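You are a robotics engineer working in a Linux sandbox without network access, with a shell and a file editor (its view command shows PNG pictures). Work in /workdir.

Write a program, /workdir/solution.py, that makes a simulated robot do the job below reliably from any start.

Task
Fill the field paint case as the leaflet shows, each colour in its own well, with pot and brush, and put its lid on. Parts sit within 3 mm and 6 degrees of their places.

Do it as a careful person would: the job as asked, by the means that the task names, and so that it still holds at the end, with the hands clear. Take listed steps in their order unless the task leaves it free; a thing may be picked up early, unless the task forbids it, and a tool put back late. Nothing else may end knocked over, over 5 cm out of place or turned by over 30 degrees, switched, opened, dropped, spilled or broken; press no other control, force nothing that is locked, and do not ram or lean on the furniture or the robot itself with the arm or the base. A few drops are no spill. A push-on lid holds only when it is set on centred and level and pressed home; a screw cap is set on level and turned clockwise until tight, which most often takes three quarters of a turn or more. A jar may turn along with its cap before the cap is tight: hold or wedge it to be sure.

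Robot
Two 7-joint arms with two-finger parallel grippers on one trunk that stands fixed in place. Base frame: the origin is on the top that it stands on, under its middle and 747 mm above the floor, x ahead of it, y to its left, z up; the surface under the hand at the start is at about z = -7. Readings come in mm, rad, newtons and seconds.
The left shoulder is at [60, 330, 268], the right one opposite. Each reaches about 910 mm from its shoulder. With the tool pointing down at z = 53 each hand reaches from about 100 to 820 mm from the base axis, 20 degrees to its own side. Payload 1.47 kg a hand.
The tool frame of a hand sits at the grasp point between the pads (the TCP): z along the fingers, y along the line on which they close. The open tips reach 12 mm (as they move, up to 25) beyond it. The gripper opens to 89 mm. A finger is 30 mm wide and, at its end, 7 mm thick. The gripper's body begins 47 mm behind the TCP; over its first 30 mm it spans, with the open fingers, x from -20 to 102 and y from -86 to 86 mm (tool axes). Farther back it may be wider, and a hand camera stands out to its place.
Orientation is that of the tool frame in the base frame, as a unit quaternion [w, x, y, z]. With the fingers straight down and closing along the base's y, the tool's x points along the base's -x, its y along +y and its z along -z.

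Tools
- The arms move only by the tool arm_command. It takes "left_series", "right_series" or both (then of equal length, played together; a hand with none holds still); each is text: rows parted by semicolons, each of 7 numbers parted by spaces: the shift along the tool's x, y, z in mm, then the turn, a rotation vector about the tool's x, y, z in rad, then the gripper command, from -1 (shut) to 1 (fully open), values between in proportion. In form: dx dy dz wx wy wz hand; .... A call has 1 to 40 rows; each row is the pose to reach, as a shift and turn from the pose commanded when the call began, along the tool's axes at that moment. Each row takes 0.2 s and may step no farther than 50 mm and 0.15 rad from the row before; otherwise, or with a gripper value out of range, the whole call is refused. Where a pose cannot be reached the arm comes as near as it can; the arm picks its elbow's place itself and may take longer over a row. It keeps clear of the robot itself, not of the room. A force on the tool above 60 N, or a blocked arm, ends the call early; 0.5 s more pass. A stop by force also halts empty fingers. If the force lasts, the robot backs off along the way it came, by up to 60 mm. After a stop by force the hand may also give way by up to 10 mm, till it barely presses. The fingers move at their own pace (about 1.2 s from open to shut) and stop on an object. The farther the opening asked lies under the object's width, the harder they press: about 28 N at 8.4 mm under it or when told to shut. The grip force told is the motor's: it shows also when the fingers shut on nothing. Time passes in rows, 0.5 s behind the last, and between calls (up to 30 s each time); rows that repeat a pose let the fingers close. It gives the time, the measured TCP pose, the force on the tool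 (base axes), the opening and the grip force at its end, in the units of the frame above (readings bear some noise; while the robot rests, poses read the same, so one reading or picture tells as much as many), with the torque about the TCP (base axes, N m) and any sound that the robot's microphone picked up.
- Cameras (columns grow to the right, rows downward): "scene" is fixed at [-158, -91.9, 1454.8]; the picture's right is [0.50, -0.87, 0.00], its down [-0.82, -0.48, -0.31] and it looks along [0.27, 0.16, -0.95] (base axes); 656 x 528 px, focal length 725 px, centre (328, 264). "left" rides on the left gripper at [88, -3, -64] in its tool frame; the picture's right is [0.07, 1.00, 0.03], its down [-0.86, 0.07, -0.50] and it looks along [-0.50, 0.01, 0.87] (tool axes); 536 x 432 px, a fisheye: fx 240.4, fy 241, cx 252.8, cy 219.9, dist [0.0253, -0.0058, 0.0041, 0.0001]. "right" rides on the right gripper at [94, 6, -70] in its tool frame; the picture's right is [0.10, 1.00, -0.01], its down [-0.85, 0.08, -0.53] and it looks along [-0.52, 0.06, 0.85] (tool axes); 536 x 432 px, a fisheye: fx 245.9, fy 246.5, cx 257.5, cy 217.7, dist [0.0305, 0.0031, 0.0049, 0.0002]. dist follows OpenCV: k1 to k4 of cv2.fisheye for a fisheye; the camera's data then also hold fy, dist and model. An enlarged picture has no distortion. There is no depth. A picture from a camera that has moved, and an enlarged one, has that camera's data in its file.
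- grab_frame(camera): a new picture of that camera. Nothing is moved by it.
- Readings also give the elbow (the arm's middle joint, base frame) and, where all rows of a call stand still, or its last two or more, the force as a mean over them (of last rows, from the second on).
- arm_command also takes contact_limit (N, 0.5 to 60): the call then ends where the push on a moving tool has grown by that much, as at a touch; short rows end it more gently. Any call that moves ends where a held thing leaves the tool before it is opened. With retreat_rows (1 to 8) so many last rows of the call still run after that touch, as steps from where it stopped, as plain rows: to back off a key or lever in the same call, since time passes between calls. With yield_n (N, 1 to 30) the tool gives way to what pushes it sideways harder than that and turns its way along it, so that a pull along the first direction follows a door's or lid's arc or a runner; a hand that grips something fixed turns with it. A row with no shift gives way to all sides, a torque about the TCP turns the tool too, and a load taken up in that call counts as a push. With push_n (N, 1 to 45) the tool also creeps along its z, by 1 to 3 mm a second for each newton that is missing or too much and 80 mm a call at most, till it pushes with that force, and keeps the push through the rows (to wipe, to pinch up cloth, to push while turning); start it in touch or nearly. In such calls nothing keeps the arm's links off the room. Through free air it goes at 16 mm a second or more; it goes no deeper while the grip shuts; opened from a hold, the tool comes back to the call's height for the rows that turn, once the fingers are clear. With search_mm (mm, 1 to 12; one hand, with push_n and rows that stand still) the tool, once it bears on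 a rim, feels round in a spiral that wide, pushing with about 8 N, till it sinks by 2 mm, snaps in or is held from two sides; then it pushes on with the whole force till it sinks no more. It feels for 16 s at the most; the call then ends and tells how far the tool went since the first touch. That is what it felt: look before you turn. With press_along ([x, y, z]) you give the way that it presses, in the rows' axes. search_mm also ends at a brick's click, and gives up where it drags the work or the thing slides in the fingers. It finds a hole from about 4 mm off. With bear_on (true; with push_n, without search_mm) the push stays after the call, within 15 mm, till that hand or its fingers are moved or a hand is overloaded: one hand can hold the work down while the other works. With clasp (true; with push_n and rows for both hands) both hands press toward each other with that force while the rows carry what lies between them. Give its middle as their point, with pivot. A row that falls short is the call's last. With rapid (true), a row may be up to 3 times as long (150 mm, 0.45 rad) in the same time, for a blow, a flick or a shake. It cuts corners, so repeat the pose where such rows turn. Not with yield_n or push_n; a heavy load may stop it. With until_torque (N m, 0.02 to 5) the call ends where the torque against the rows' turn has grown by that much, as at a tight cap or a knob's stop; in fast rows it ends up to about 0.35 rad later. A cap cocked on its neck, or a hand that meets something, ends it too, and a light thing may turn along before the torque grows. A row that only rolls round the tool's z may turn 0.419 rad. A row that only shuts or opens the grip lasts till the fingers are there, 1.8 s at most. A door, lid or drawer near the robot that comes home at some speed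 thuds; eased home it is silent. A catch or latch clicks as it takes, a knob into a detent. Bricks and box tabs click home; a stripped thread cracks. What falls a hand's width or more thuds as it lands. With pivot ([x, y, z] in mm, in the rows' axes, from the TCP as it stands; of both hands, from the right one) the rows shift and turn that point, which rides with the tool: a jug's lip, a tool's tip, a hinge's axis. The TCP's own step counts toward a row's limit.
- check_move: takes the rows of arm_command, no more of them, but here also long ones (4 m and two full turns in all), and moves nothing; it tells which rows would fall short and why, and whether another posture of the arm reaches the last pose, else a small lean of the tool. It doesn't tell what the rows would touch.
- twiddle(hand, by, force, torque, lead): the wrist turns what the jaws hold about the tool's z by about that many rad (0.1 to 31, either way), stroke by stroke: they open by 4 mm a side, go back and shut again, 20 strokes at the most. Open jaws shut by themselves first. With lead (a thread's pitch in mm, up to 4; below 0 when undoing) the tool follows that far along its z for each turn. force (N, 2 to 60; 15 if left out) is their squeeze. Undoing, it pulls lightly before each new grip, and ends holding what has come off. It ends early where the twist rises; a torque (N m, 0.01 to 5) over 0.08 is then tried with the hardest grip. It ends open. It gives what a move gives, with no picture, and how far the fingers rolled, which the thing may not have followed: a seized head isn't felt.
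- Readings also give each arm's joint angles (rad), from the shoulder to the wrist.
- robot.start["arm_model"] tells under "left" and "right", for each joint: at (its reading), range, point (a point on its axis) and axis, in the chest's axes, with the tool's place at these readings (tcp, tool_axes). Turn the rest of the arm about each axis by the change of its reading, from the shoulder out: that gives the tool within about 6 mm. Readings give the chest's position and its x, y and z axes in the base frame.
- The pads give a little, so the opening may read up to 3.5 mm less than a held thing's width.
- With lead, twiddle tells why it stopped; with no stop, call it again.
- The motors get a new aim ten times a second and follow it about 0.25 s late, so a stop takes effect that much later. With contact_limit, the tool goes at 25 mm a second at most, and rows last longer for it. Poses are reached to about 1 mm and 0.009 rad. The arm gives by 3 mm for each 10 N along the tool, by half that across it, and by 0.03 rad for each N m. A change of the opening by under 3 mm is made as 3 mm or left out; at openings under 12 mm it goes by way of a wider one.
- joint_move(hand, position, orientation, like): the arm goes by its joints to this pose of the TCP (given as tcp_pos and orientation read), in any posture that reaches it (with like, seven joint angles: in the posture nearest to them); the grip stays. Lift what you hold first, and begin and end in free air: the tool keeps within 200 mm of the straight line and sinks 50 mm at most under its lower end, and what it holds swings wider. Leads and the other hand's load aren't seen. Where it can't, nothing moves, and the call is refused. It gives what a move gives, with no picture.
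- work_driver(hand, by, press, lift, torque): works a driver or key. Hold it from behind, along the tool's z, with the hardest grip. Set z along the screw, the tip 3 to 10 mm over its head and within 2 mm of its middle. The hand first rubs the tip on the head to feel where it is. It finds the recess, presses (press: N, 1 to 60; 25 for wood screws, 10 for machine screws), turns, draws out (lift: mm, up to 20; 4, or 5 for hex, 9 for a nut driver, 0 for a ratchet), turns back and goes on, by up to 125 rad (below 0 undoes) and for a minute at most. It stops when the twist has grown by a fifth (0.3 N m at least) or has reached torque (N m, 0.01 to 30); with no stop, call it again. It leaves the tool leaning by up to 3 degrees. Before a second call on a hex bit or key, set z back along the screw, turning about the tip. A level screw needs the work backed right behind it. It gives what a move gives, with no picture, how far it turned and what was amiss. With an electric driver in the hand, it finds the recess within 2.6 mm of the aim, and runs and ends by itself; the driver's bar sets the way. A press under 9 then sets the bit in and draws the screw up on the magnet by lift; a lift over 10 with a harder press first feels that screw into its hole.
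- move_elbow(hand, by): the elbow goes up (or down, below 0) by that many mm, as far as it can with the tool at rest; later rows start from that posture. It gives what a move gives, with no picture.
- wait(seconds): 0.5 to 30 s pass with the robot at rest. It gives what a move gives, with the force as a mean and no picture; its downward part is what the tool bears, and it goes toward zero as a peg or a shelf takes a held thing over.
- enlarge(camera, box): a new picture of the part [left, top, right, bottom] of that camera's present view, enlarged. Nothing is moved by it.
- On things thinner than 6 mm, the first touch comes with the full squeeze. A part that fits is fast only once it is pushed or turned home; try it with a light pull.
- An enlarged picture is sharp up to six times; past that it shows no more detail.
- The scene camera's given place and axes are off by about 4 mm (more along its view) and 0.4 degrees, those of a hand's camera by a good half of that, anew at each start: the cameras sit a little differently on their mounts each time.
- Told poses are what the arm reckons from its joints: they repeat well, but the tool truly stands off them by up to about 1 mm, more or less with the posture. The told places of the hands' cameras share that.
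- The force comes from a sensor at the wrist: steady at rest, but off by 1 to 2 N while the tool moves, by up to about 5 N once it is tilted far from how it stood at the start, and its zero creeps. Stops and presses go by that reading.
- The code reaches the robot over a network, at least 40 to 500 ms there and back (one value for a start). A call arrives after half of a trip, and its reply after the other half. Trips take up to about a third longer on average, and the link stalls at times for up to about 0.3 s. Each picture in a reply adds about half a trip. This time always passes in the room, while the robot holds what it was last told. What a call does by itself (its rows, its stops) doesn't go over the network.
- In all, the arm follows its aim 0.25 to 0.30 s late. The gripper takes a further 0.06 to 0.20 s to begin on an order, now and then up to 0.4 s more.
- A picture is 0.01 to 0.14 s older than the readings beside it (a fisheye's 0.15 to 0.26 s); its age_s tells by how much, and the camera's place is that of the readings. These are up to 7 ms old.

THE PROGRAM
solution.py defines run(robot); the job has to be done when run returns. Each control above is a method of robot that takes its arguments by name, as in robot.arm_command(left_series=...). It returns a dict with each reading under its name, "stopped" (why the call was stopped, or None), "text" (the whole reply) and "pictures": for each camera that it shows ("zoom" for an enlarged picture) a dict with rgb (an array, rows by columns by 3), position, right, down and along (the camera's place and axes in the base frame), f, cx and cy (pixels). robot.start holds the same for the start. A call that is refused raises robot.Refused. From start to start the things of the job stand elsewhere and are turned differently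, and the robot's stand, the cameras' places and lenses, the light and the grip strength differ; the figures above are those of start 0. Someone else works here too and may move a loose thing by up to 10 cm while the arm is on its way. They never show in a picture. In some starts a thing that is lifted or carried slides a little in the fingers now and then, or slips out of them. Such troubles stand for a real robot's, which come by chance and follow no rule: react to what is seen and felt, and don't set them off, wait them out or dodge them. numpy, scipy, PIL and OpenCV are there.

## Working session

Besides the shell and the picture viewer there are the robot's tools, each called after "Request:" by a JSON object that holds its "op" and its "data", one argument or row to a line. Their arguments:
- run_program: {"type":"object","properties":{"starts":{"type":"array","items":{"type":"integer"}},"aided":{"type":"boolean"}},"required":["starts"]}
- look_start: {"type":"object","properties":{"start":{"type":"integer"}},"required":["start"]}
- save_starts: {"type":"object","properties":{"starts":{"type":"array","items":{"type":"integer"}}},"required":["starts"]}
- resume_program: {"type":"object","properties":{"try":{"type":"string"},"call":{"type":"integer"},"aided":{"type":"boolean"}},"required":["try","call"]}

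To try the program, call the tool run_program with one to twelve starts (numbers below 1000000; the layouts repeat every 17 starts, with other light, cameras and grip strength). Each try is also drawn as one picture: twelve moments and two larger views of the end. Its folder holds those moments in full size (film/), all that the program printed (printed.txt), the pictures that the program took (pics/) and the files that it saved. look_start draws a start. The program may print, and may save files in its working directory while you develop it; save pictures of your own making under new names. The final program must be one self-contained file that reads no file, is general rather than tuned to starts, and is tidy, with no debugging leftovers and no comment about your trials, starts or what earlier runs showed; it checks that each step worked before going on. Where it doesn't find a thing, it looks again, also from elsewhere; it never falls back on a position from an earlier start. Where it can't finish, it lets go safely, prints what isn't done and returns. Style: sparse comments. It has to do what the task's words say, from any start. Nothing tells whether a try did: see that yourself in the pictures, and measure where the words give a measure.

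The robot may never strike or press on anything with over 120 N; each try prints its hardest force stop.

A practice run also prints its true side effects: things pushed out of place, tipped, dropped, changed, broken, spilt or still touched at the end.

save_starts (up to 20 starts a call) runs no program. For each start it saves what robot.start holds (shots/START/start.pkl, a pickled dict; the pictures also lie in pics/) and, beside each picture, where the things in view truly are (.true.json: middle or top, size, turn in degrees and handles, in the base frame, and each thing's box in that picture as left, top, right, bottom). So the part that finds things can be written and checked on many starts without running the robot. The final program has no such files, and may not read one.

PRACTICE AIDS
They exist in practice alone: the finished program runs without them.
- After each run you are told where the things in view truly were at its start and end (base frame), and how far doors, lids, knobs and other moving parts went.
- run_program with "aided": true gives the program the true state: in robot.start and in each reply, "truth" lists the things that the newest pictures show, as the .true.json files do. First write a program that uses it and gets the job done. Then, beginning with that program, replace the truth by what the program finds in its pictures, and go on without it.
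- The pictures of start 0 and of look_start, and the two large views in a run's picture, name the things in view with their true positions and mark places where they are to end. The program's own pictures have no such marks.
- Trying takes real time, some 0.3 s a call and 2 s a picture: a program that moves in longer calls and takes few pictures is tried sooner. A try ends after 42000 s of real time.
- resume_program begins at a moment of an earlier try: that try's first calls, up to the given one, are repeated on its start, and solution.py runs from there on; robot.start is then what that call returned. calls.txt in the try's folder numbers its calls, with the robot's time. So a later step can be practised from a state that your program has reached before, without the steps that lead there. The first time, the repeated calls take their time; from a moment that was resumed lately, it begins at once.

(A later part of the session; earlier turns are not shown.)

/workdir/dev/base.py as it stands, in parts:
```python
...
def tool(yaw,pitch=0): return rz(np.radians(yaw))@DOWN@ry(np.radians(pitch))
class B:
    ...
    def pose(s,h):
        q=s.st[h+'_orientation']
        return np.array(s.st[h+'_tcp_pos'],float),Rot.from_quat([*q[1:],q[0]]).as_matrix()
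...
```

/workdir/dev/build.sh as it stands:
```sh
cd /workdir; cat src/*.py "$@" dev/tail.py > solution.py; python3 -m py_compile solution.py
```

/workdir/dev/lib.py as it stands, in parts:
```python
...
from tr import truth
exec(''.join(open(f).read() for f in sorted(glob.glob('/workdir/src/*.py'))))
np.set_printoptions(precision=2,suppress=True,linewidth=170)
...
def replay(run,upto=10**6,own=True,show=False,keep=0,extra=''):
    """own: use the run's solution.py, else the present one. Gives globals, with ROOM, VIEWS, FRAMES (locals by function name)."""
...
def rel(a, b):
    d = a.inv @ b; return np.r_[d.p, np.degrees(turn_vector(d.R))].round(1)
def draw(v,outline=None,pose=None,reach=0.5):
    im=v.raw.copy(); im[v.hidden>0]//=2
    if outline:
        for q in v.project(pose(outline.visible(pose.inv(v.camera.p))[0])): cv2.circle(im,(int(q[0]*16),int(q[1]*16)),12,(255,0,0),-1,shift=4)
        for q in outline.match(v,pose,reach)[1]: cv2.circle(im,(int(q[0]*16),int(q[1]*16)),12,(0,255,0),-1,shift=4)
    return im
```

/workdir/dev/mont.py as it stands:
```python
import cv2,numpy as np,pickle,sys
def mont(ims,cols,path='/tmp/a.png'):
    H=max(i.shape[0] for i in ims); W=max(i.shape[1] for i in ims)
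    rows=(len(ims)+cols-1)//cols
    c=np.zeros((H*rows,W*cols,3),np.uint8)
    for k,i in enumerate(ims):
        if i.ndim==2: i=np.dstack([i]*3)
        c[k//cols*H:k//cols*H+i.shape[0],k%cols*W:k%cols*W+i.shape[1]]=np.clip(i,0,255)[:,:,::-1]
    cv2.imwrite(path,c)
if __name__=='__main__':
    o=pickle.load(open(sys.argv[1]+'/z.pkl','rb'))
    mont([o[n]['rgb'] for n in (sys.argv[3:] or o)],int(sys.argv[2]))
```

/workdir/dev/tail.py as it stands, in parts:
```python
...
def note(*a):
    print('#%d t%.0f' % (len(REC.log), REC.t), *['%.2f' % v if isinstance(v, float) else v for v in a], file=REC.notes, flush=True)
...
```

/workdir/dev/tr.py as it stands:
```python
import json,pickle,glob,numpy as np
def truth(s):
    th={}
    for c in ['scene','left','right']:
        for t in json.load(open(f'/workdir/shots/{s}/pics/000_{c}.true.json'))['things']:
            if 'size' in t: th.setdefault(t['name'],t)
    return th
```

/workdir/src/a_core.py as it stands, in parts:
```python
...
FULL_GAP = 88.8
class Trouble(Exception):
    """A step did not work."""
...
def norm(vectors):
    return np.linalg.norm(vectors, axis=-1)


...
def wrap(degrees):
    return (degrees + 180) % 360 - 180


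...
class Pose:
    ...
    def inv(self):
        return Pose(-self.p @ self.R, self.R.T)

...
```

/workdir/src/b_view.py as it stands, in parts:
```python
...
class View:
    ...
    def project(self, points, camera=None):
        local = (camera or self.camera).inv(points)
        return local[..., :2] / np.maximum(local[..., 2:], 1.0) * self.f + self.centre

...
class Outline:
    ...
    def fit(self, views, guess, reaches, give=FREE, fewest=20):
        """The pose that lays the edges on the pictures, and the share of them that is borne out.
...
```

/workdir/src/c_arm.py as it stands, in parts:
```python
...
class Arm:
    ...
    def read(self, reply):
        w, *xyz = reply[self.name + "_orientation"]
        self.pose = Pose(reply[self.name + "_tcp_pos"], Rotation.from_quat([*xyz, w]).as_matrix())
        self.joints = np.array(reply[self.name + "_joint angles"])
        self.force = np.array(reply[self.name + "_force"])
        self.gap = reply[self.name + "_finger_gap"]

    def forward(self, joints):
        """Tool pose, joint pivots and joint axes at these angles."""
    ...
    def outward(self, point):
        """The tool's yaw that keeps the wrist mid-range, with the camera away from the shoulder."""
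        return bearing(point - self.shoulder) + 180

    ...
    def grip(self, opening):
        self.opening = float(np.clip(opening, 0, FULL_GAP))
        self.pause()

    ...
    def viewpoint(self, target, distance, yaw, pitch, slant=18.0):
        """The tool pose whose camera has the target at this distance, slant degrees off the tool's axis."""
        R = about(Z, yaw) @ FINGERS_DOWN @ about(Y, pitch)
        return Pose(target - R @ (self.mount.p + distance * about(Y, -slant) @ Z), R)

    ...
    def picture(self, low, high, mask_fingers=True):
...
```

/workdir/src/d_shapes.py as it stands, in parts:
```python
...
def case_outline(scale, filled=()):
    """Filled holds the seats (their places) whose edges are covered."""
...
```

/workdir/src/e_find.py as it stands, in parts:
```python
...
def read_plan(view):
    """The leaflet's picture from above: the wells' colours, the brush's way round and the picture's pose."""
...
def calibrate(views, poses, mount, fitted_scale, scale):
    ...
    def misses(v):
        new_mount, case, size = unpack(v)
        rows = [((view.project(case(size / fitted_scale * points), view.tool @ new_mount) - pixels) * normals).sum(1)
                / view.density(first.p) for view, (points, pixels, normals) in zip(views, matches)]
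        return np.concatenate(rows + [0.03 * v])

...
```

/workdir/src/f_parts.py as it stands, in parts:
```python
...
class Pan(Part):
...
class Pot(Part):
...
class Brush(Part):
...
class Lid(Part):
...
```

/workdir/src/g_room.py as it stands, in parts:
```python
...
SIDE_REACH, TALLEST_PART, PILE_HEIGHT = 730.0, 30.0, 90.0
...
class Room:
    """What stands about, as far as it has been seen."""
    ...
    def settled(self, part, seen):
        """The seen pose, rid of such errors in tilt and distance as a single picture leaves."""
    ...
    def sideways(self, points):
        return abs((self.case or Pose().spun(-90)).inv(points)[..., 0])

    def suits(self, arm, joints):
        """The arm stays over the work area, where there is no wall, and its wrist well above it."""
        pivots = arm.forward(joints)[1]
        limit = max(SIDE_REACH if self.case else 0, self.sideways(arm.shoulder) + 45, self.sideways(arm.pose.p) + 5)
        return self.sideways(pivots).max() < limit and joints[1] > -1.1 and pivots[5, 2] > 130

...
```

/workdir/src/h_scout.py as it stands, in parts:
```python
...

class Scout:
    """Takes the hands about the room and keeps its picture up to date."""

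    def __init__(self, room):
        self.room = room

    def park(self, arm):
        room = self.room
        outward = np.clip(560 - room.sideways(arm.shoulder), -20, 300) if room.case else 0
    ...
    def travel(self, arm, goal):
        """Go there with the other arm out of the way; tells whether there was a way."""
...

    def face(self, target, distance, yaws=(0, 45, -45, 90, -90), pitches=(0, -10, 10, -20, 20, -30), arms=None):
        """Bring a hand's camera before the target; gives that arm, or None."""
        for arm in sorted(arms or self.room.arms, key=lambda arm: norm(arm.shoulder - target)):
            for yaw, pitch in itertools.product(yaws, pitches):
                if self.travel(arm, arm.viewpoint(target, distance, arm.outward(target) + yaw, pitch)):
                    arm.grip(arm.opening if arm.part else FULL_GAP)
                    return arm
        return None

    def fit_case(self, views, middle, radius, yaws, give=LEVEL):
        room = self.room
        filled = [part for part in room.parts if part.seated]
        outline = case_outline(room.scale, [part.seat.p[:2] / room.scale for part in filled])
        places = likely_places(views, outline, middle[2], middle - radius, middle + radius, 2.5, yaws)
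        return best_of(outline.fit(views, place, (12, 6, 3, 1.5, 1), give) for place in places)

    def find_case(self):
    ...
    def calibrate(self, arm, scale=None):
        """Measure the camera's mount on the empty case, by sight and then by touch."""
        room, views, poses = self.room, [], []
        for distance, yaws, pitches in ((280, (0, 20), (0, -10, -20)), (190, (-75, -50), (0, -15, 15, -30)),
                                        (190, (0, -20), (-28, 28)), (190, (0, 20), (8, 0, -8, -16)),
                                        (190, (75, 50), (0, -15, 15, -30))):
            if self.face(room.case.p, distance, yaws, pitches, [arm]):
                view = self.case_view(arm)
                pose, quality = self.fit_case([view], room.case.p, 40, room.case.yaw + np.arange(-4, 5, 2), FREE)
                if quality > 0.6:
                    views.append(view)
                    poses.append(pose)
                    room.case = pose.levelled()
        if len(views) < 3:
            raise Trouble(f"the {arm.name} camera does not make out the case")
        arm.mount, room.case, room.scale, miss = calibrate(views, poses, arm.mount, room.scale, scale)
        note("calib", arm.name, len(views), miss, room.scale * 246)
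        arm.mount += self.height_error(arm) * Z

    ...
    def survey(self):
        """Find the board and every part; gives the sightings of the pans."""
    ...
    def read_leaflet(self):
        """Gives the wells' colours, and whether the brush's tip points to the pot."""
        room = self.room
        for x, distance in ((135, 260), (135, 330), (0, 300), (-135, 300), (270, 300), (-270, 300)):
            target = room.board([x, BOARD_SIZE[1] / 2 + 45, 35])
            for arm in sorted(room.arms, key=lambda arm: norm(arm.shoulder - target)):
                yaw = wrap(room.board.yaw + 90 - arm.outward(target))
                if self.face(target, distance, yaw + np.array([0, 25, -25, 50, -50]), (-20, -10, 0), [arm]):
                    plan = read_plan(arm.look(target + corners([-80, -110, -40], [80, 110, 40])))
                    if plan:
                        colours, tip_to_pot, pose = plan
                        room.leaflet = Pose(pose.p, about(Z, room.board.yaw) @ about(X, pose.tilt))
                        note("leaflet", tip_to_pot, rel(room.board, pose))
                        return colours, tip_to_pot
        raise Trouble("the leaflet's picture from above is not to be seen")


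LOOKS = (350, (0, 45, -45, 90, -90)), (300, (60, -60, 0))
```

```bash
cd /workdir; cut -c1-72 runs/012_start14/notes.txt | sed 's/exam //; s/\] \([01]\.[0-9]*\) \([0-9]*\)\..*/] \1 \2/; s/\.[0-9]* \+\([-0-9]*\)\.[0-9]* \+\([-0-9]*\)\.[0-9]* *\]/ \1 \2]/'; cat > /tmp/t.py <<'E'
exec(open('/workdir/dev/lib.py').read())
G=replay('runs/012_start14'); ims=[]
for n,v in G['VIEWS'].items():
    if n>44:
        im=cv2.resize(v.raw,(160,160),interpolation=cv2.INTER_AREA); cv2.putText(im,str(n),(2,14),0,.5,(255,255,0)); ims.append(im)
mont(ims,10)
E
python3 /tmp/t.py
```

```text
#21 t36 calib right 4 0.71 220.08
#26 t48 touch 0.61
#42 t72 calib left 4 0.96 220.08
#47 t83 touch 3.96
#51 t88 pan 12 [272 534 21] 0.86 1
#52 t88 pan 12 [137 581 16] 0.84 0
#53 t88 pan 12 [195 541 14] 0.76 1
#54 t88 pan 12 [254 620 19] 0.76 4
#55 t88 pan 12 [268 677 20] 0.83 1
#56 t88 pot [196 551 16] 0.34 9
#57 t88 pot [136 586 15] 0.34 13
#58 t88 pot [266 679 16] 0.21 15
#62 t97 pan 12 [272 616 17] 0.79 0
#63 t97 pan 12 [371 662 17] 0.62 46
#64 t97 pan 12 [286 676 18] 0.71 1
#65 t97 pan 12 [475 694 9] 0.00 84
#66 t97 pot [482 536 17] 0.51 4
#70 t106 pan 12 [287 511 16] 0.76 1
#71 t106 pan 12 [356 325 17] 0.46 67
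#72 t106 pan 12 [354 421 13] 0.50 173
#73 t106 pan 12 [572 460 10] 0.59 75
#74 t106 pan 12 [355 446 12] 0.45 174
#75 t106 pan 12 [352 369 16] 0.48 66
#76 t106 pan 12 [350 343 14] 0.47 70
#77 t106 pan 12 [566 420 6] 0.47 125
#78 t106 pan 12 [444 482 15] 0.34 68
#79 t106 pan 12 [354 396 13] 0.47 70
#80 t106 pan 12 [308 350 15] 0.47 179
#81 t106 pan 12 [301 368 10] 0.55 179
#82 t106 pan 12 [305 395 15] 0.46 67
#83 t106 pan 12 [302 445 10] 0.45 179
#84 t106 brush [436 449 10] 0.76 22
#85 t106 lid [318 340 18] 0.52 0
#89 t124 pan 12 [194 520 16] 0.82 3
#90 t124 pan 12 [134 559 16] 0.79 0
#91 t124 pan 12 [272 514 20] 0.82 7
#92 t124 pan 12 [250 596 17] 0.82 1
#93 t124 pan 12 [290 422 14] 0.48 179
#94 t124 pan 12 [327 463 7] 0.35 57
#95 t124 pan 12 [289 398 16] 0.41 52
#96 t124 pan 12 [289 373 16] 0.51 177
#100 t135 pan 12 [284 180 22] 0.82 6
#101 t135 pan 12 [115 93 15] 0.76 1
#102 t135 pan 12 [159 203 13] 0.71 1
#103 t135 pan 12 [252 137 22] 0.81 3
#104 t135 pan 12 [229 86 20] 0.76 4
#108 t142 pan 12 [247 83 19] 0.68 2
#109 t142 pan 12 [271 136 19] 0.70 1
#110 t142 pan 12 [302 179 18] 0.69 2
#111 t142 pan 12 [351 324 13] 0.32 13
#112 t142 pan 12 [585 314 3] 0.45 99
#113 t142 pan 12 [545 200 8] 0.46 70
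#114 t142 pan 12 [350 301 12] 0.33 173
#115 t142 pan 12 [269 329 8] 0.34 68
#116 t142 pan 12 [557 236 7] 0.48 129
#117 t142 pan 12 [307 383 19] 0.61 0
#118 t142 pan 12 [352 350 12] 0.35 87
#119 t142 pan 12 [309 406 19] 0.65 0
#120 t142 pan 12 [576 311 4] 0.48 84
#121 t142 pan 12 [299 332 12] 0.34 76
#122 t142 pan 12 [301 305 17] 0.31 74
#123 t142 pan 12 [352 402 20] 0.33 78
#128 t165 pan 12 [304 18 21] 0.76 1
#129 t165 pan 12 [248 74 22] 0.66 1
#134 t174 pan 12 [288 16 17] 0.74 5
#135 t174 pan 12 [108 73 15] 0.79 1
#136 t174 pan 12 [279 164 17] 0.81 1
#137 t174 pan 12 [224 69 18] 0.77 2
#138 t174 pan 12 [248 122 16] 0.79 2
#138 t174 board 0.31 [68.6 75.2 -7.8  0 0 -0]
#138 t174 clutter [array([447., 426.,   5.,   1.]), array([435., 392.,  
#141 t184 leaflet True [ 99.2 198.1  17.8  60 0 0]
28 ['brush', 'pot', 'lid']
```

View /tmp/a.png

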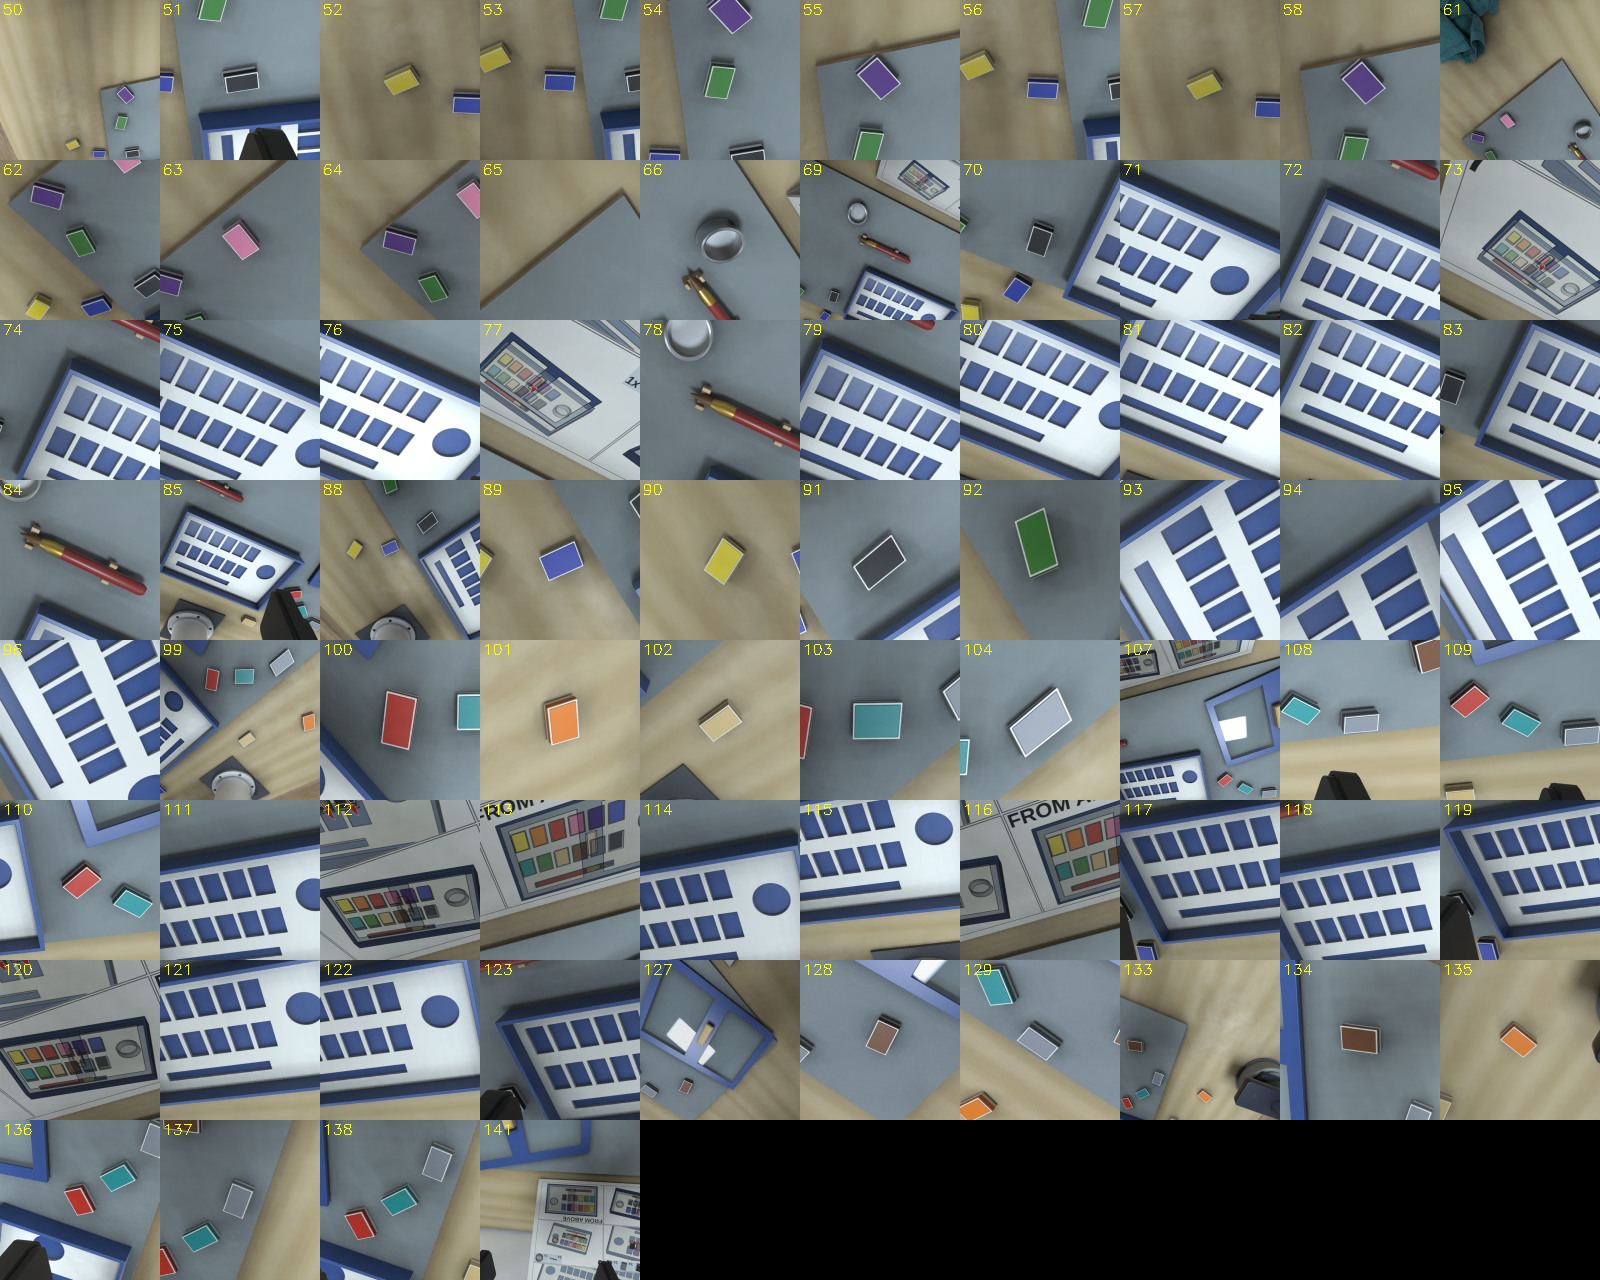

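```bash
cd /workdir; cat > /tmp/t.py <<'E'
exec(open('/workdir/dev/lib.py').read())
G=replay('runs/012_start14',44,extra='''
_c=calibrate; CAL=[]
def calibrate(*a): CAL.append(a); return _c(*a)
''')
ims=[]
for views,poses,mount,fs,sc in G['CAL']:
    O=case_outline(fs)
    for v,p in zip(views,poses):
        print(v.camera.p-p.p, round(v.tool.yaw), round(180-v.tool.tilt), p.p, round(p.yaw,1), round(p.tilt,1), O.fit([v],p,(1,))[1]); ims.append(draw(v,O,p,1))
    m,c,s,miss=calibrate(views,poses,mount,fs,None); print(rel(mount,m),c.p,s*246,miss)
mont([cv2.resize(i,(400,400),interpolation=cv2.INTER_AREA) for i in ims[:4]],4)
E
python3 /tmp/t.py
```

```text
end
[ 56.41  -3.76 185.41] -185 0 [304.29 349.56  14.09] -91.4 0.1 0.6730769230769231
[-11.02 -31.57 186.95] -110 28 [304.92 349.87  14.45] -91.6 0.2 0.834733893557423
[ 11.07  31.88 187.31] -110 8 [304.43 348.62  14.19] -91.5 0.3 0.8602305475504323
[ -8.55   4.8  190.31] -35 15 [305.05 349.4   14.09] -91.5 0.2 0.8221288515406162
[-0.  -3.6 16.5 -0.  -0.2  0.2] [304.96 349.38  17.54] 220.07633790800617 0.7050486133143423
[ 17.88 -47.   158.45] -250 0 [306.92 341.5   39.05] -91.3 0.1 0.847953216374269
[120.92  -0.22 135.72] -177 28 [322.48 348.42  35.18] -91.3 0.3 0.7760989010989011
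[ 44.86   2.14 180.22] -176 8 [310.74 348.66  41.78] -91.2 0.2 0.7341772151898734
[ 14.09  50.07 180.72] -101 0 [307.31 355.83  41.78] -91.2 0.1 0.8219373219373219
[-0.2 -0.8  6.3  0.2  0.   0.2] [304.86 348.68  15.86] 244.21271453205668 0.6224002367318284
```

```bash
cd /workdir; cat > dev/ed.py <<'E'
def sub(name,*pairs):
    import glob
    p=glob.glob('/workdir/src/'+name+'*.py')[0]; s=open(p).read()
    for pair in pairs:
        if len(pair)==2:
            assert s.count(pair[0])==1,(s.count(pair[0]),pair[0]); s=s.replace(*pair)
        else:
            a=s.index(pair[0]); b=s.index(pair[1],a+1) if pair[1] else len(s); s=s[:a]+pair[2]+s[b:]
    open(p,'w').write(s)
E
python3 - <<'E'
exec(open('/workdir/dev/ed.py').read())
sub('e',("rows + [0.03 * v]","rows + [0.4 * v[:3], 2 * v[3:6], 0.01 * v[6:]]"))
sub('g',("joints[1] > -1.1","joints[1] > -1.3"))
sub('h',("    def face(","    def fit_case(",'''    def face(self, target, distance, yaws=LOOKS[0][1], pitches=(10, 0, 20, -10, 30, -20, -30), arms=None):
        """Bring a hand's camera before the target, by the earliest choices that work; gives that arm, or None."""
        arms = sorted(arms or self.room.arms, key=lambda arm: norm(arm.shoulder - target))
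        ranks = itertools.product(range(len(arms)), range(len(yaws)), range(len(pitches)))
        for rank in sorted(ranks, key=lambda rank: np.dot(rank, (6, 0.5, 1))):
            arm, yaw, pitch = arms[rank[0]], yaws[rank[1]], pitches[rank[2]]
            if self.travel(arm, arm.viewpoint(target, distance, arm.outward(target) + yaw, pitch)):
                arm.grip(arm.opening if arm.part else FULL_GAP)
                return arm
        return None

'''),
("LOOKS = (350, (0, 45, -45, 90, -90)), (300, (60, -60, 0))\n\n\n",""),
("class Scout:","LOOKS = (350, (0, 45, -45, 90, -90, 135, -135)), (300, (70, -70, 115, -115, 20, -20))\n\n\nclass Scout:"),
("        for distance, yaws, pitches in ((280","            if self.face(room.case.p",'''        for distance, yaws, pitches in ((330, (0, -30, 30, -70), (0, 10, -10, 20, -20, 30)),
                                        (190, (-75, -50), (0, -15, 15, -30)), (190, (0, -20), (-28, -15, 35)),
                                        (150, (0, 20), (0, 8, -8, 16, -16)), (190, (75, 50), (0, -15, 15, -30))):
'''),
("        for x, distance in ((135, 260)","        raise Trouble(\"the leaflet",'''        for x, distance in ((165, 260), (165, 340), (30, 320), (-110, 320), (300, 320), (-250, 320)):
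            target = room.case([x, 265, 30])
            for arm in sorted(room.arms, key=lambda arm: norm(arm.shoulder - target)):
                yaw = wrap(room.case.yaw + 90 - arm.outward(target))
                if self.face(target, distance, yaw + np.array([0, 25, -25, 50, -50]), (-24, -14, -4), [arm]):
                    plan = read_plan(arm.picture((-0.5, -0.6), (0.5, 0.3)))
                    if plan:
                        colours, tip_to_pot, room.leaflet = plan
                        note("leaflet", tip_to_pot, rel(room.case, room.leaflet))
                        return colours, tip_to_pot
'''),
('''                if seen.quality < 0.75 * kind.sure or min(apart, default=99) < 10 \\
''','''                printed = self.room.leaflet.inv(seen.pose.p)[2] < 0
                if seen.quality < 0.75 * kind.sure or min(apart, default=99) < 10 or printed \\
'''))
E
cat > dev/exp4.py <<'E'
def run(robot):
    room = Room([Arm(robot, n) for n in ('right', 'left')]); scout = Scout(room)
    scout.find_case()
    first, second = sorted(room.arms, key=lambda arm: abs(norm((room.case.p - arm.shoulder)[:2]) - 430))
    scout.calibrate(first); scout.calibrate(second, room.scale); s = room.scale
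    plan = scout.read_leaflet()
    room.parts = [Pan(k, s) for k in range(12)] + [Brush(s), Pot(s), Lid(s)]
    pans = scout.survey()
    print(len(pans), [p.name for p in room.parts if not p.lost])
    globals().update(locals())
E
sh dev/build.sh dev/exp4.py
```

```text
(no output)
```

Request:
{"op": "run_program", "data": {
  "starts": [14,1,13],
  "aided": true
}}

```text
start 14: the program ran to its end; ended at 171 s after 129 calls; force stops 0; side effects: none; picture: runs/013_start14/film.png
truly, at the start (base frame, mm): large yellow paint pan middle [130.0, 566.0, 3.0], turned 106.0 degrees; large orange paint pan middle [106.0, 87.0, 3.0], turned -110.0 degrees; large red paint pan middle [292.0, 179.0, 13.0], turned -144.0 degrees; large pink paint pan middle [365.0, 661.0, 13.0], turned 175.0 degrees; large purple paint pan middle [273.0, 676.0, 13.0], turned -148.0 degrees; large blue paint pan middle [194.0, 523.0, 3.0], turned 76.0 degrees; large teal paint pan middle [258.0, 133.0, 13.0], turned -42.0 degrees; large green paint pan middle [258.0, 612.0, 13.0], turned 161.0 degrees; large beige paint pan middle [156.0, 206.0, 3.0], turned -1.0 degrees; large brown paint pan middle [299.0, 18.0, 13.0], turned 103.0 degrees; large grey paint pan middle [231.0, 77.0, 13.0], turned 177.0 degrees; large black paint pan middle [277.0, 517.0, 13.0], turned 92.0 degrees; steel water pot middle [483.0, 527.0, 17.0], turned 129.0 degrees; red travel brush middle [440.0, 449.0, 18.0], turned 89.0 degrees; paint case lid middle [425.0, 61.0, 22.0], turned 99.0 degrees; paint case leaflet middle [642.0, 307.0, 130.0], turned -91.0 degrees
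truly, at the end (base frame, mm): large yellow paint pan middle [130.0, 566.0, 3.0], turned 106.0 degrees; large orange paint pan middle [106.0, 87.0, 3.0], turned -110.0 degrees; large red paint pan middle [292.0, 179.0, 13.0], turned -144.0 degrees; large pink paint pan middle [365.0, 661.0, 13.0], turned 175.0 degrees; large purple paint pan middle [273.0, 676.0, 13.0], turned -148.0 degrees; large blue paint pan middle [194.0, 523.0, 3.0], turned 76.0 degrees; large teal paint pan middle [258.0, 133.0, 13.0], turned -42.0 degrees; large green paint pan middle [258.0, 612.0, 13.0], turned 161.0 degrees; large beige paint pan middle [156.0, 206.0, 3.0], turned -1.0 degrees; large brown paint pan middle [299.0, 18.0, 13.0], turned 103.0 degrees; large grey paint pan middle [231.0, 77.0, 13.0], turned 177.0 degrees; large black paint pan middle [277.0, 517.0, 13.0], turned 92.0 degrees; steel water pot middle [483.0, 527.0, 17.0], turned 129.0 degrees; red travel brush middle [440.0, 449.0, 18.0], turned 89.0 degrees; paint case lid middle [425.0, 61.0, 22.0], turned 99.0 degrees; field paint case middle [305.0, 348.0, 21.0], turned -91.0 degrees
16 ['brush', 'pot', 'lid']
real 174 s, cpu 19 s, 191 MB

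start 1: the program ran to its end; ended at 124 s after 119 calls; force stops 0; side effects: none; picture: runs/013_start1/film.png
truly, at the start (base frame, mm): large yellow paint pan middle [305.0, 667.0, 7.0], turned 85.0 degrees; large orange paint pan middle [97.0, 122.0, 2.0], turned -118.0 degrees; large red paint pan middle [198.0, -51.0, 13.0], turned -71.0 degrees; large pink paint pan middle [286.0, 15.0, 13.0], turned 97.0 degrees; large purple paint pan middle [250.0, 134.0, 13.0], turned 126.0 degrees; large blue paint pan middle [362.0, 630.0, 13.0], turned 10.0 degrees; large teal paint pan middle [137.0, 482.0, 2.0], turned 35.0 degrees; large green paint pan middle [266.0, 522.0, 13.0], turned 5.0 degrees; large beige paint pan middle [331.0, 493.0, 13.0], turned 39.0 degrees; large brown paint pan middle [249.0, 683.0, 7.0], turned 72.0 degrees; large grey paint pan middle [141.0, 28.0, 2.0], turned -73.0 degrees; large black paint pan middle [249.0, -85.0, 13.0], turned 15.0 degrees; steel water pot middle [459.0, 550.0, 17.0], turned 59.0 degrees; red travel brush middle [441.0, 396.0, 14.0], turned 102.0 degrees; paint case lid middle [404.0, 31.0, 22.0], turned 92.0 degrees; paint case leaflet middle [622.0, 248.0, 129.0], turned -94.0 degrees
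truly, at the end (base frame, mm): large yellow paint pan middle [305.0, 667.0, 7.0], turned 85.0 degrees; large orange paint pan middle [97.0, 122.0, 2.0], turned -118.0 degrees; large red paint pan middle [198.0, -51.0, 13.0], turned -71.0 degrees; large pink paint pan middle [286.0, 15.0, 13.0], turned 97.0 degrees; large purple paint pan middle [250.0, 134.0, 13.0], turned 126.0 degrees; large blue paint pan middle [362.0, 630.0, 13.0], turned 10.0 degrees; large teal paint pan middle [137.0, 482.0, 2.0], turned 35.0 degrees; large green paint pan middle [266.0, 522.0, 13.0], turned 5.0 degrees; large beige paint pan middle [331.0, 493.0, 13.0], turned 39.0 degrees; large brown paint pan middle [249.0, 683.0, 7.0], turned 72.0 degrees; large grey paint pan middle [141.0, 28.0, 2.0], turned -73.0 degrees; large black paint pan middle [249.0, -85.0, 13.0], turned 15.0 degrees; steel water pot middle [459.0, 550.0, 17.0], turned 59.0 degrees; red travel brush middle [441.0, 395.0, 14.0], turned 102.0 degrees; paint case lid middle [404.0, 31.0, 22.0], turned 92.0 degrees; teal t-shirt middle [422.0, 863.0, 26.0], its own corners (two of the hem, then the upper outer ends) [[346.0, 889.0, -2.0], [409.0, 835.0, 1.0], [404.0, 779.0, -3.0], [374.0, 956.0, -3.0]], the middle of its top edge [518.0, 831.0, 5.0], 18% lying open
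16 ['brush', 'pot', 'lid']
real 140 s, cpu 17 s, 193 MB

start 13: the program ran to its end; ended at 0 s after 0 calls; force stops 0; side effects: none; picture: runs/013_start13/film.png
truly, at the start (base frame, mm): large yellow paint pan middle [340.0, 212.0, 15.0], turned -11.0 degrees; large orange paint pan middle [361.0, -422.0, 15.0], turned -48.0 degrees; large red paint pan middle [218.0, 215.0, 15.0], turned -30.0 degrees; large pink paint pan middle [229.0, -302.0, 5.0], turned -82.0 degrees; large purple paint pan middle [234.0, -244.0, 5.0], turned -90.0 degrees; large blue paint pan middle [124.0, -6.0, 5.0], turned 102.0 degrees; large teal paint pan middle [334.0, 278.0, 10.0], turned -136.0 degrees; large green paint pan middle [364.0, -342.0, 15.0], turned -138.0 degrees; large beige paint pan middle [210.0, -63.0, 5.0], turned -159.0 degrees; large brown paint pan middle [242.0, 83.0, 15.0], turned -144.0 degrees; large grey paint pan middle [331.0, -283.0, 15.0], turned 31.0 degrees; large black paint pan middle [188.0, 249.0, 5.0], turned -89.0 degrees; steel water pot middle [464.0, 165.0, 19.0], turned -179.0 degrees; red travel brush middle [436.0, 37.0, 21.0], turned -79.0 degrees; paint case lid middle [517.0, -349.0, 24.0], turned 108.0 degrees; field paint case middle [326.0, -90.0, 23.0], turned -79.0 degrees
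truly, at the end (base frame, mm): large yellow paint pan middle [340.0, 212.0, 15.0], turned -11.0 degrees; large orange paint pan middle [361.0, -422.0, 15.0], turned -48.0 degrees; large red paint pan middle [218.0, 215.0, 15.0], turned -30.0 degrees; large pink paint pan middle [229.0, -302.0, 5.0], turned -82.0 degrees; large purple paint pan middle [234.0, -244.0, 5.0], turned -90.0 degrees; large blue paint pan middle [124.0, -6.0, 5.0], turned 102.0 degrees; large teal paint pan middle [334.0, 278.0, 10.0], turned -136.0 degrees; large green paint pan middle [364.0, -342.0, 15.0], turned -138.0 degrees; large beige paint pan middle [210.0, -63.0, 5.0], turned -159.0 degrees; large brown paint pan middle [242.0, 83.0, 15.0], turned -144.0 degrees; large grey paint pan middle [331.0, -283.0, 15.0], turned 31.0 degrees; large black paint pan middle [188.0, 249.0, 5.0], turned -89.0 degrees; steel water pot middle [464.0, 165.0, 19.0], turned -179.0 degrees; red travel brush middle [436.0, 37.0, 21.0], turned -79.0 degrees; paint case lid middle [517.0, -349.0, 24.0], turned 108.0 degrees; field paint case middle [326.0, -90.0, 23.0], turned -79.0 degrees
:
       ~~~~~~~~~~~^^^^^^^^^^^^^^^^^^^^^^^^^^^^^^^^^^^^^
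  File "solution.py", line 1227, in travel
    self.park(next(other for other in self.room.arms if other is not arm))
    ~~~~~~~~~^^^^^^^^^^^^^^^^^^^^^^^^^^^^^^^^^^^^^^^^^^^^^^^^^^^^^^^^^^^^^
  File "solution.py", line 1202, in park
    raise Trouble(f"the {arm.name} arm cannot make room")
<run_path>.Trouble: the left arm cannot make room

real 0 s, cpu 0 s, 103 MB
```

```bash
cd /workdir; python3 - <<'E'
exec(open('/workdir/dev/ed.py').read())
sub('g',('''        pivots = arm.forward(joints)[1]
        limit = max(SIDE_REACH if self.case else 0, self.sideways(arm.shoulder) + 45, self.sideways(arm.pose.p) + 5)
''','''        pivots, now = arm.forward(joints)[1], arm.forward(arm.joints)[1]
        limit = max(SIDE_REACH if self.case else 0, self.sideways(arm.shoulder) + 45, self.sideways(now).max() + 5)
'''))
E
cat > dev/sv.py <<'E'
exec(open('/workdir/dev/lib.py').read())
ims=[]
for run in sys.argv[1:]:
    for l in open(run+'/notes.txt'):
        if 'exam' not in l: print(l[:150].rstrip())
    G=replay(run); T=truth(int(run.split('start')[1])); room=G['ROOM']
    print('exams',[ (l.split()[3],l.split(']')[1].split()[0]) for l in open(run+'/notes.txt') if 'exam' in l and 'pan' not in l])
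    for s in G['pans']:
        p=room.settled(room.parts[0],s); n=min(T,key=lambda n:norm(p.p-T[n]['centre'])); bad=norm(p.p-T[n]['centre'])>3 or abs(p.tilt-T[n]['tilt'])>5
        print(n.split()[1],'%.2f'%s.quality,(p.p-T[n]['centre']).round(1),round(p.tilt),T[n]['tilt'],s.colour if bad else '',end=' | ')
        if bad:
            v=min((v for v in G['VIEWS'].values() if norm(v.camera.p-s.eye)<1 and v.f>900),key=lambda v:norm(v.project(s.pose.p)-268)); ims.append(draw(v,room.parts[0].outline,s.pose)[118:418,118:418])
    for p in room.parts[12:]:
        n=[n for n in T if p.name in n][0]; print(p.name,(p.pose.p-T[n]['centre']).round(1),round(p.pose.yaw),T[n]['yaw'],round(p.pose.tilt),end=' | ')
    print()
if ims: mont(ims[:15],5)
E
python3 dev/sv.py runs/013_start14 runs/013_start1
```

```text
#23 t36 calib left 5 0.71 245.17
#28 t46 touch -0.90
#44 t71 calib right 5 0.67 245.17
#49 t82 touch 0.39
#53 t90 leaflet True [168.  262.3  25.5  60.   -0.2  -0.1]
#129 t167 board 0.88 [33.1 65.8 -8.7  0.  -0.  -0. ]
#129 t167 clutter [array([448., 424.,   5.,   2.])]
16 ['brush', 'pot', 'lid']
exams [('pot', '0.29'), ('pot', '0.29'), ('pot', '0.24'), ('pot', '0.80'), ('brush', '0.85'), ('lid', '0.33'), ('lid', '0.25'), ('lid', '0.92')]
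pink 0.69 [0.1 0.3 1.3] 0 0  | purple 0.82 [-0.4  0.4  1.3] 0 0  | travel 0.52 [-89.   -2.9  -3.8] 179 1 [0.98 0.98 0.98] | travel 0.52 [-89.8 -28.8  -3.8] 180 1 None | travel 0.55 [-90.3 -54.7  -3.8] 179 1 [0.99 0.99 1.  ] | travel 0.52 [-91.  -80.5  -3.8] 180 1 None | black 0.84 [-0.   0.8  1.3] 0 0  | blue 0.75 [-0.7  0.   5.7] 15 0 [0.4  0.45 0.8 ] | yellow 0.77 [0.2 0.4 0.8] 0 0  | green 0.82 [-0.3  0.3  1.3] 0 0  | beige 0.62 [0.1 0.4 0.8] 0 0  | red 0.82 [-0.4  0.2  1.3] 0 0  | brown 0.83 [-0.6  0.3  1.3] 0 0  | grey 0.82 [ 0.4 -0.1  1.3] 0 0  | teal 0.83 [-0.4  0.   1.3] 0 0  | orange 0.61 [-0.6 -0.8  0.8] 0 0  | brush [-0.6  0.4 -2.3] 88 89.0 1 | pot [0.4 0.8 1.3] 0 129.0 0 | lid [ 0.   0.2 -3.7] -261 99.0 0 | 
#20 t26 calib left 5 0.68 250.77
#25 t35 touch -1.25
#41 t56 calib right 5 0.47 250.77
#46 t66 touch 0.18
#50 t74 leaflet True [167.9 265.7  26.2  60.7  -0.2   0.1]
#119 t121 board 0.94 [33.5 68.2 -8.9  0.  -0.   0.1]
#119 t121 clutter []
16 ['brush', 'pot', 'lid']
exams [('brush', '0.51'), ('pot', '0.23'), ('pot', '0.80'), ('lid', '0.92')]
brown 0.71 [ 2.   2.3 -0.7] 90 90 [0.49 0.32 0.25] | yellow 0.84 [0.8 0.5 0.2] 40 40  | blue 0.70 [-0.1 -0.2 -0.6] 0 0  | travel 0.55 [-105.2  -19.8   -1.5] 180 1 None | travel 0.55 [-107.1  -46.4   -1.4] 179 1 None | travel 0.55 [-109.   -72.7   -1.5] 179 1 None | beige 0.55 [  6.7 -90.3  -0.4] 180 0 [0.97 0.98 0.98] | green 0.83 [ 0.6 -0.9 -0.6] 0 0  | teal 0.61 [ 0.5  0.7 -0.3] 0 0  | beige 0.78 [ 0.7  1.  -0.6] 0 0  | purple 0.82 [ 0.4 -0.  -0.6] 0 0  | black 0.83 [-0.1 -0.9 -0.6] 0 0  | red 0.84 [ 0.1 -0.1 -0.6] 0 0  | grey 0.67 [-0.2 -0.4 -0.3] 0 0  | orange 0.79 [-0.3 -0.2 -0.3] 0 0  | pink 0.80 [ 0.4 -0.2 -0.6] 0 0  | brush [-178.2  270.6   -2.8] -18 102.0 68 | pot [ 0.4 -0.4 -0.4] 3 59.0 0 | lid [ 0.1  0.2 -5.4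] -268 92.0 0 | 
```

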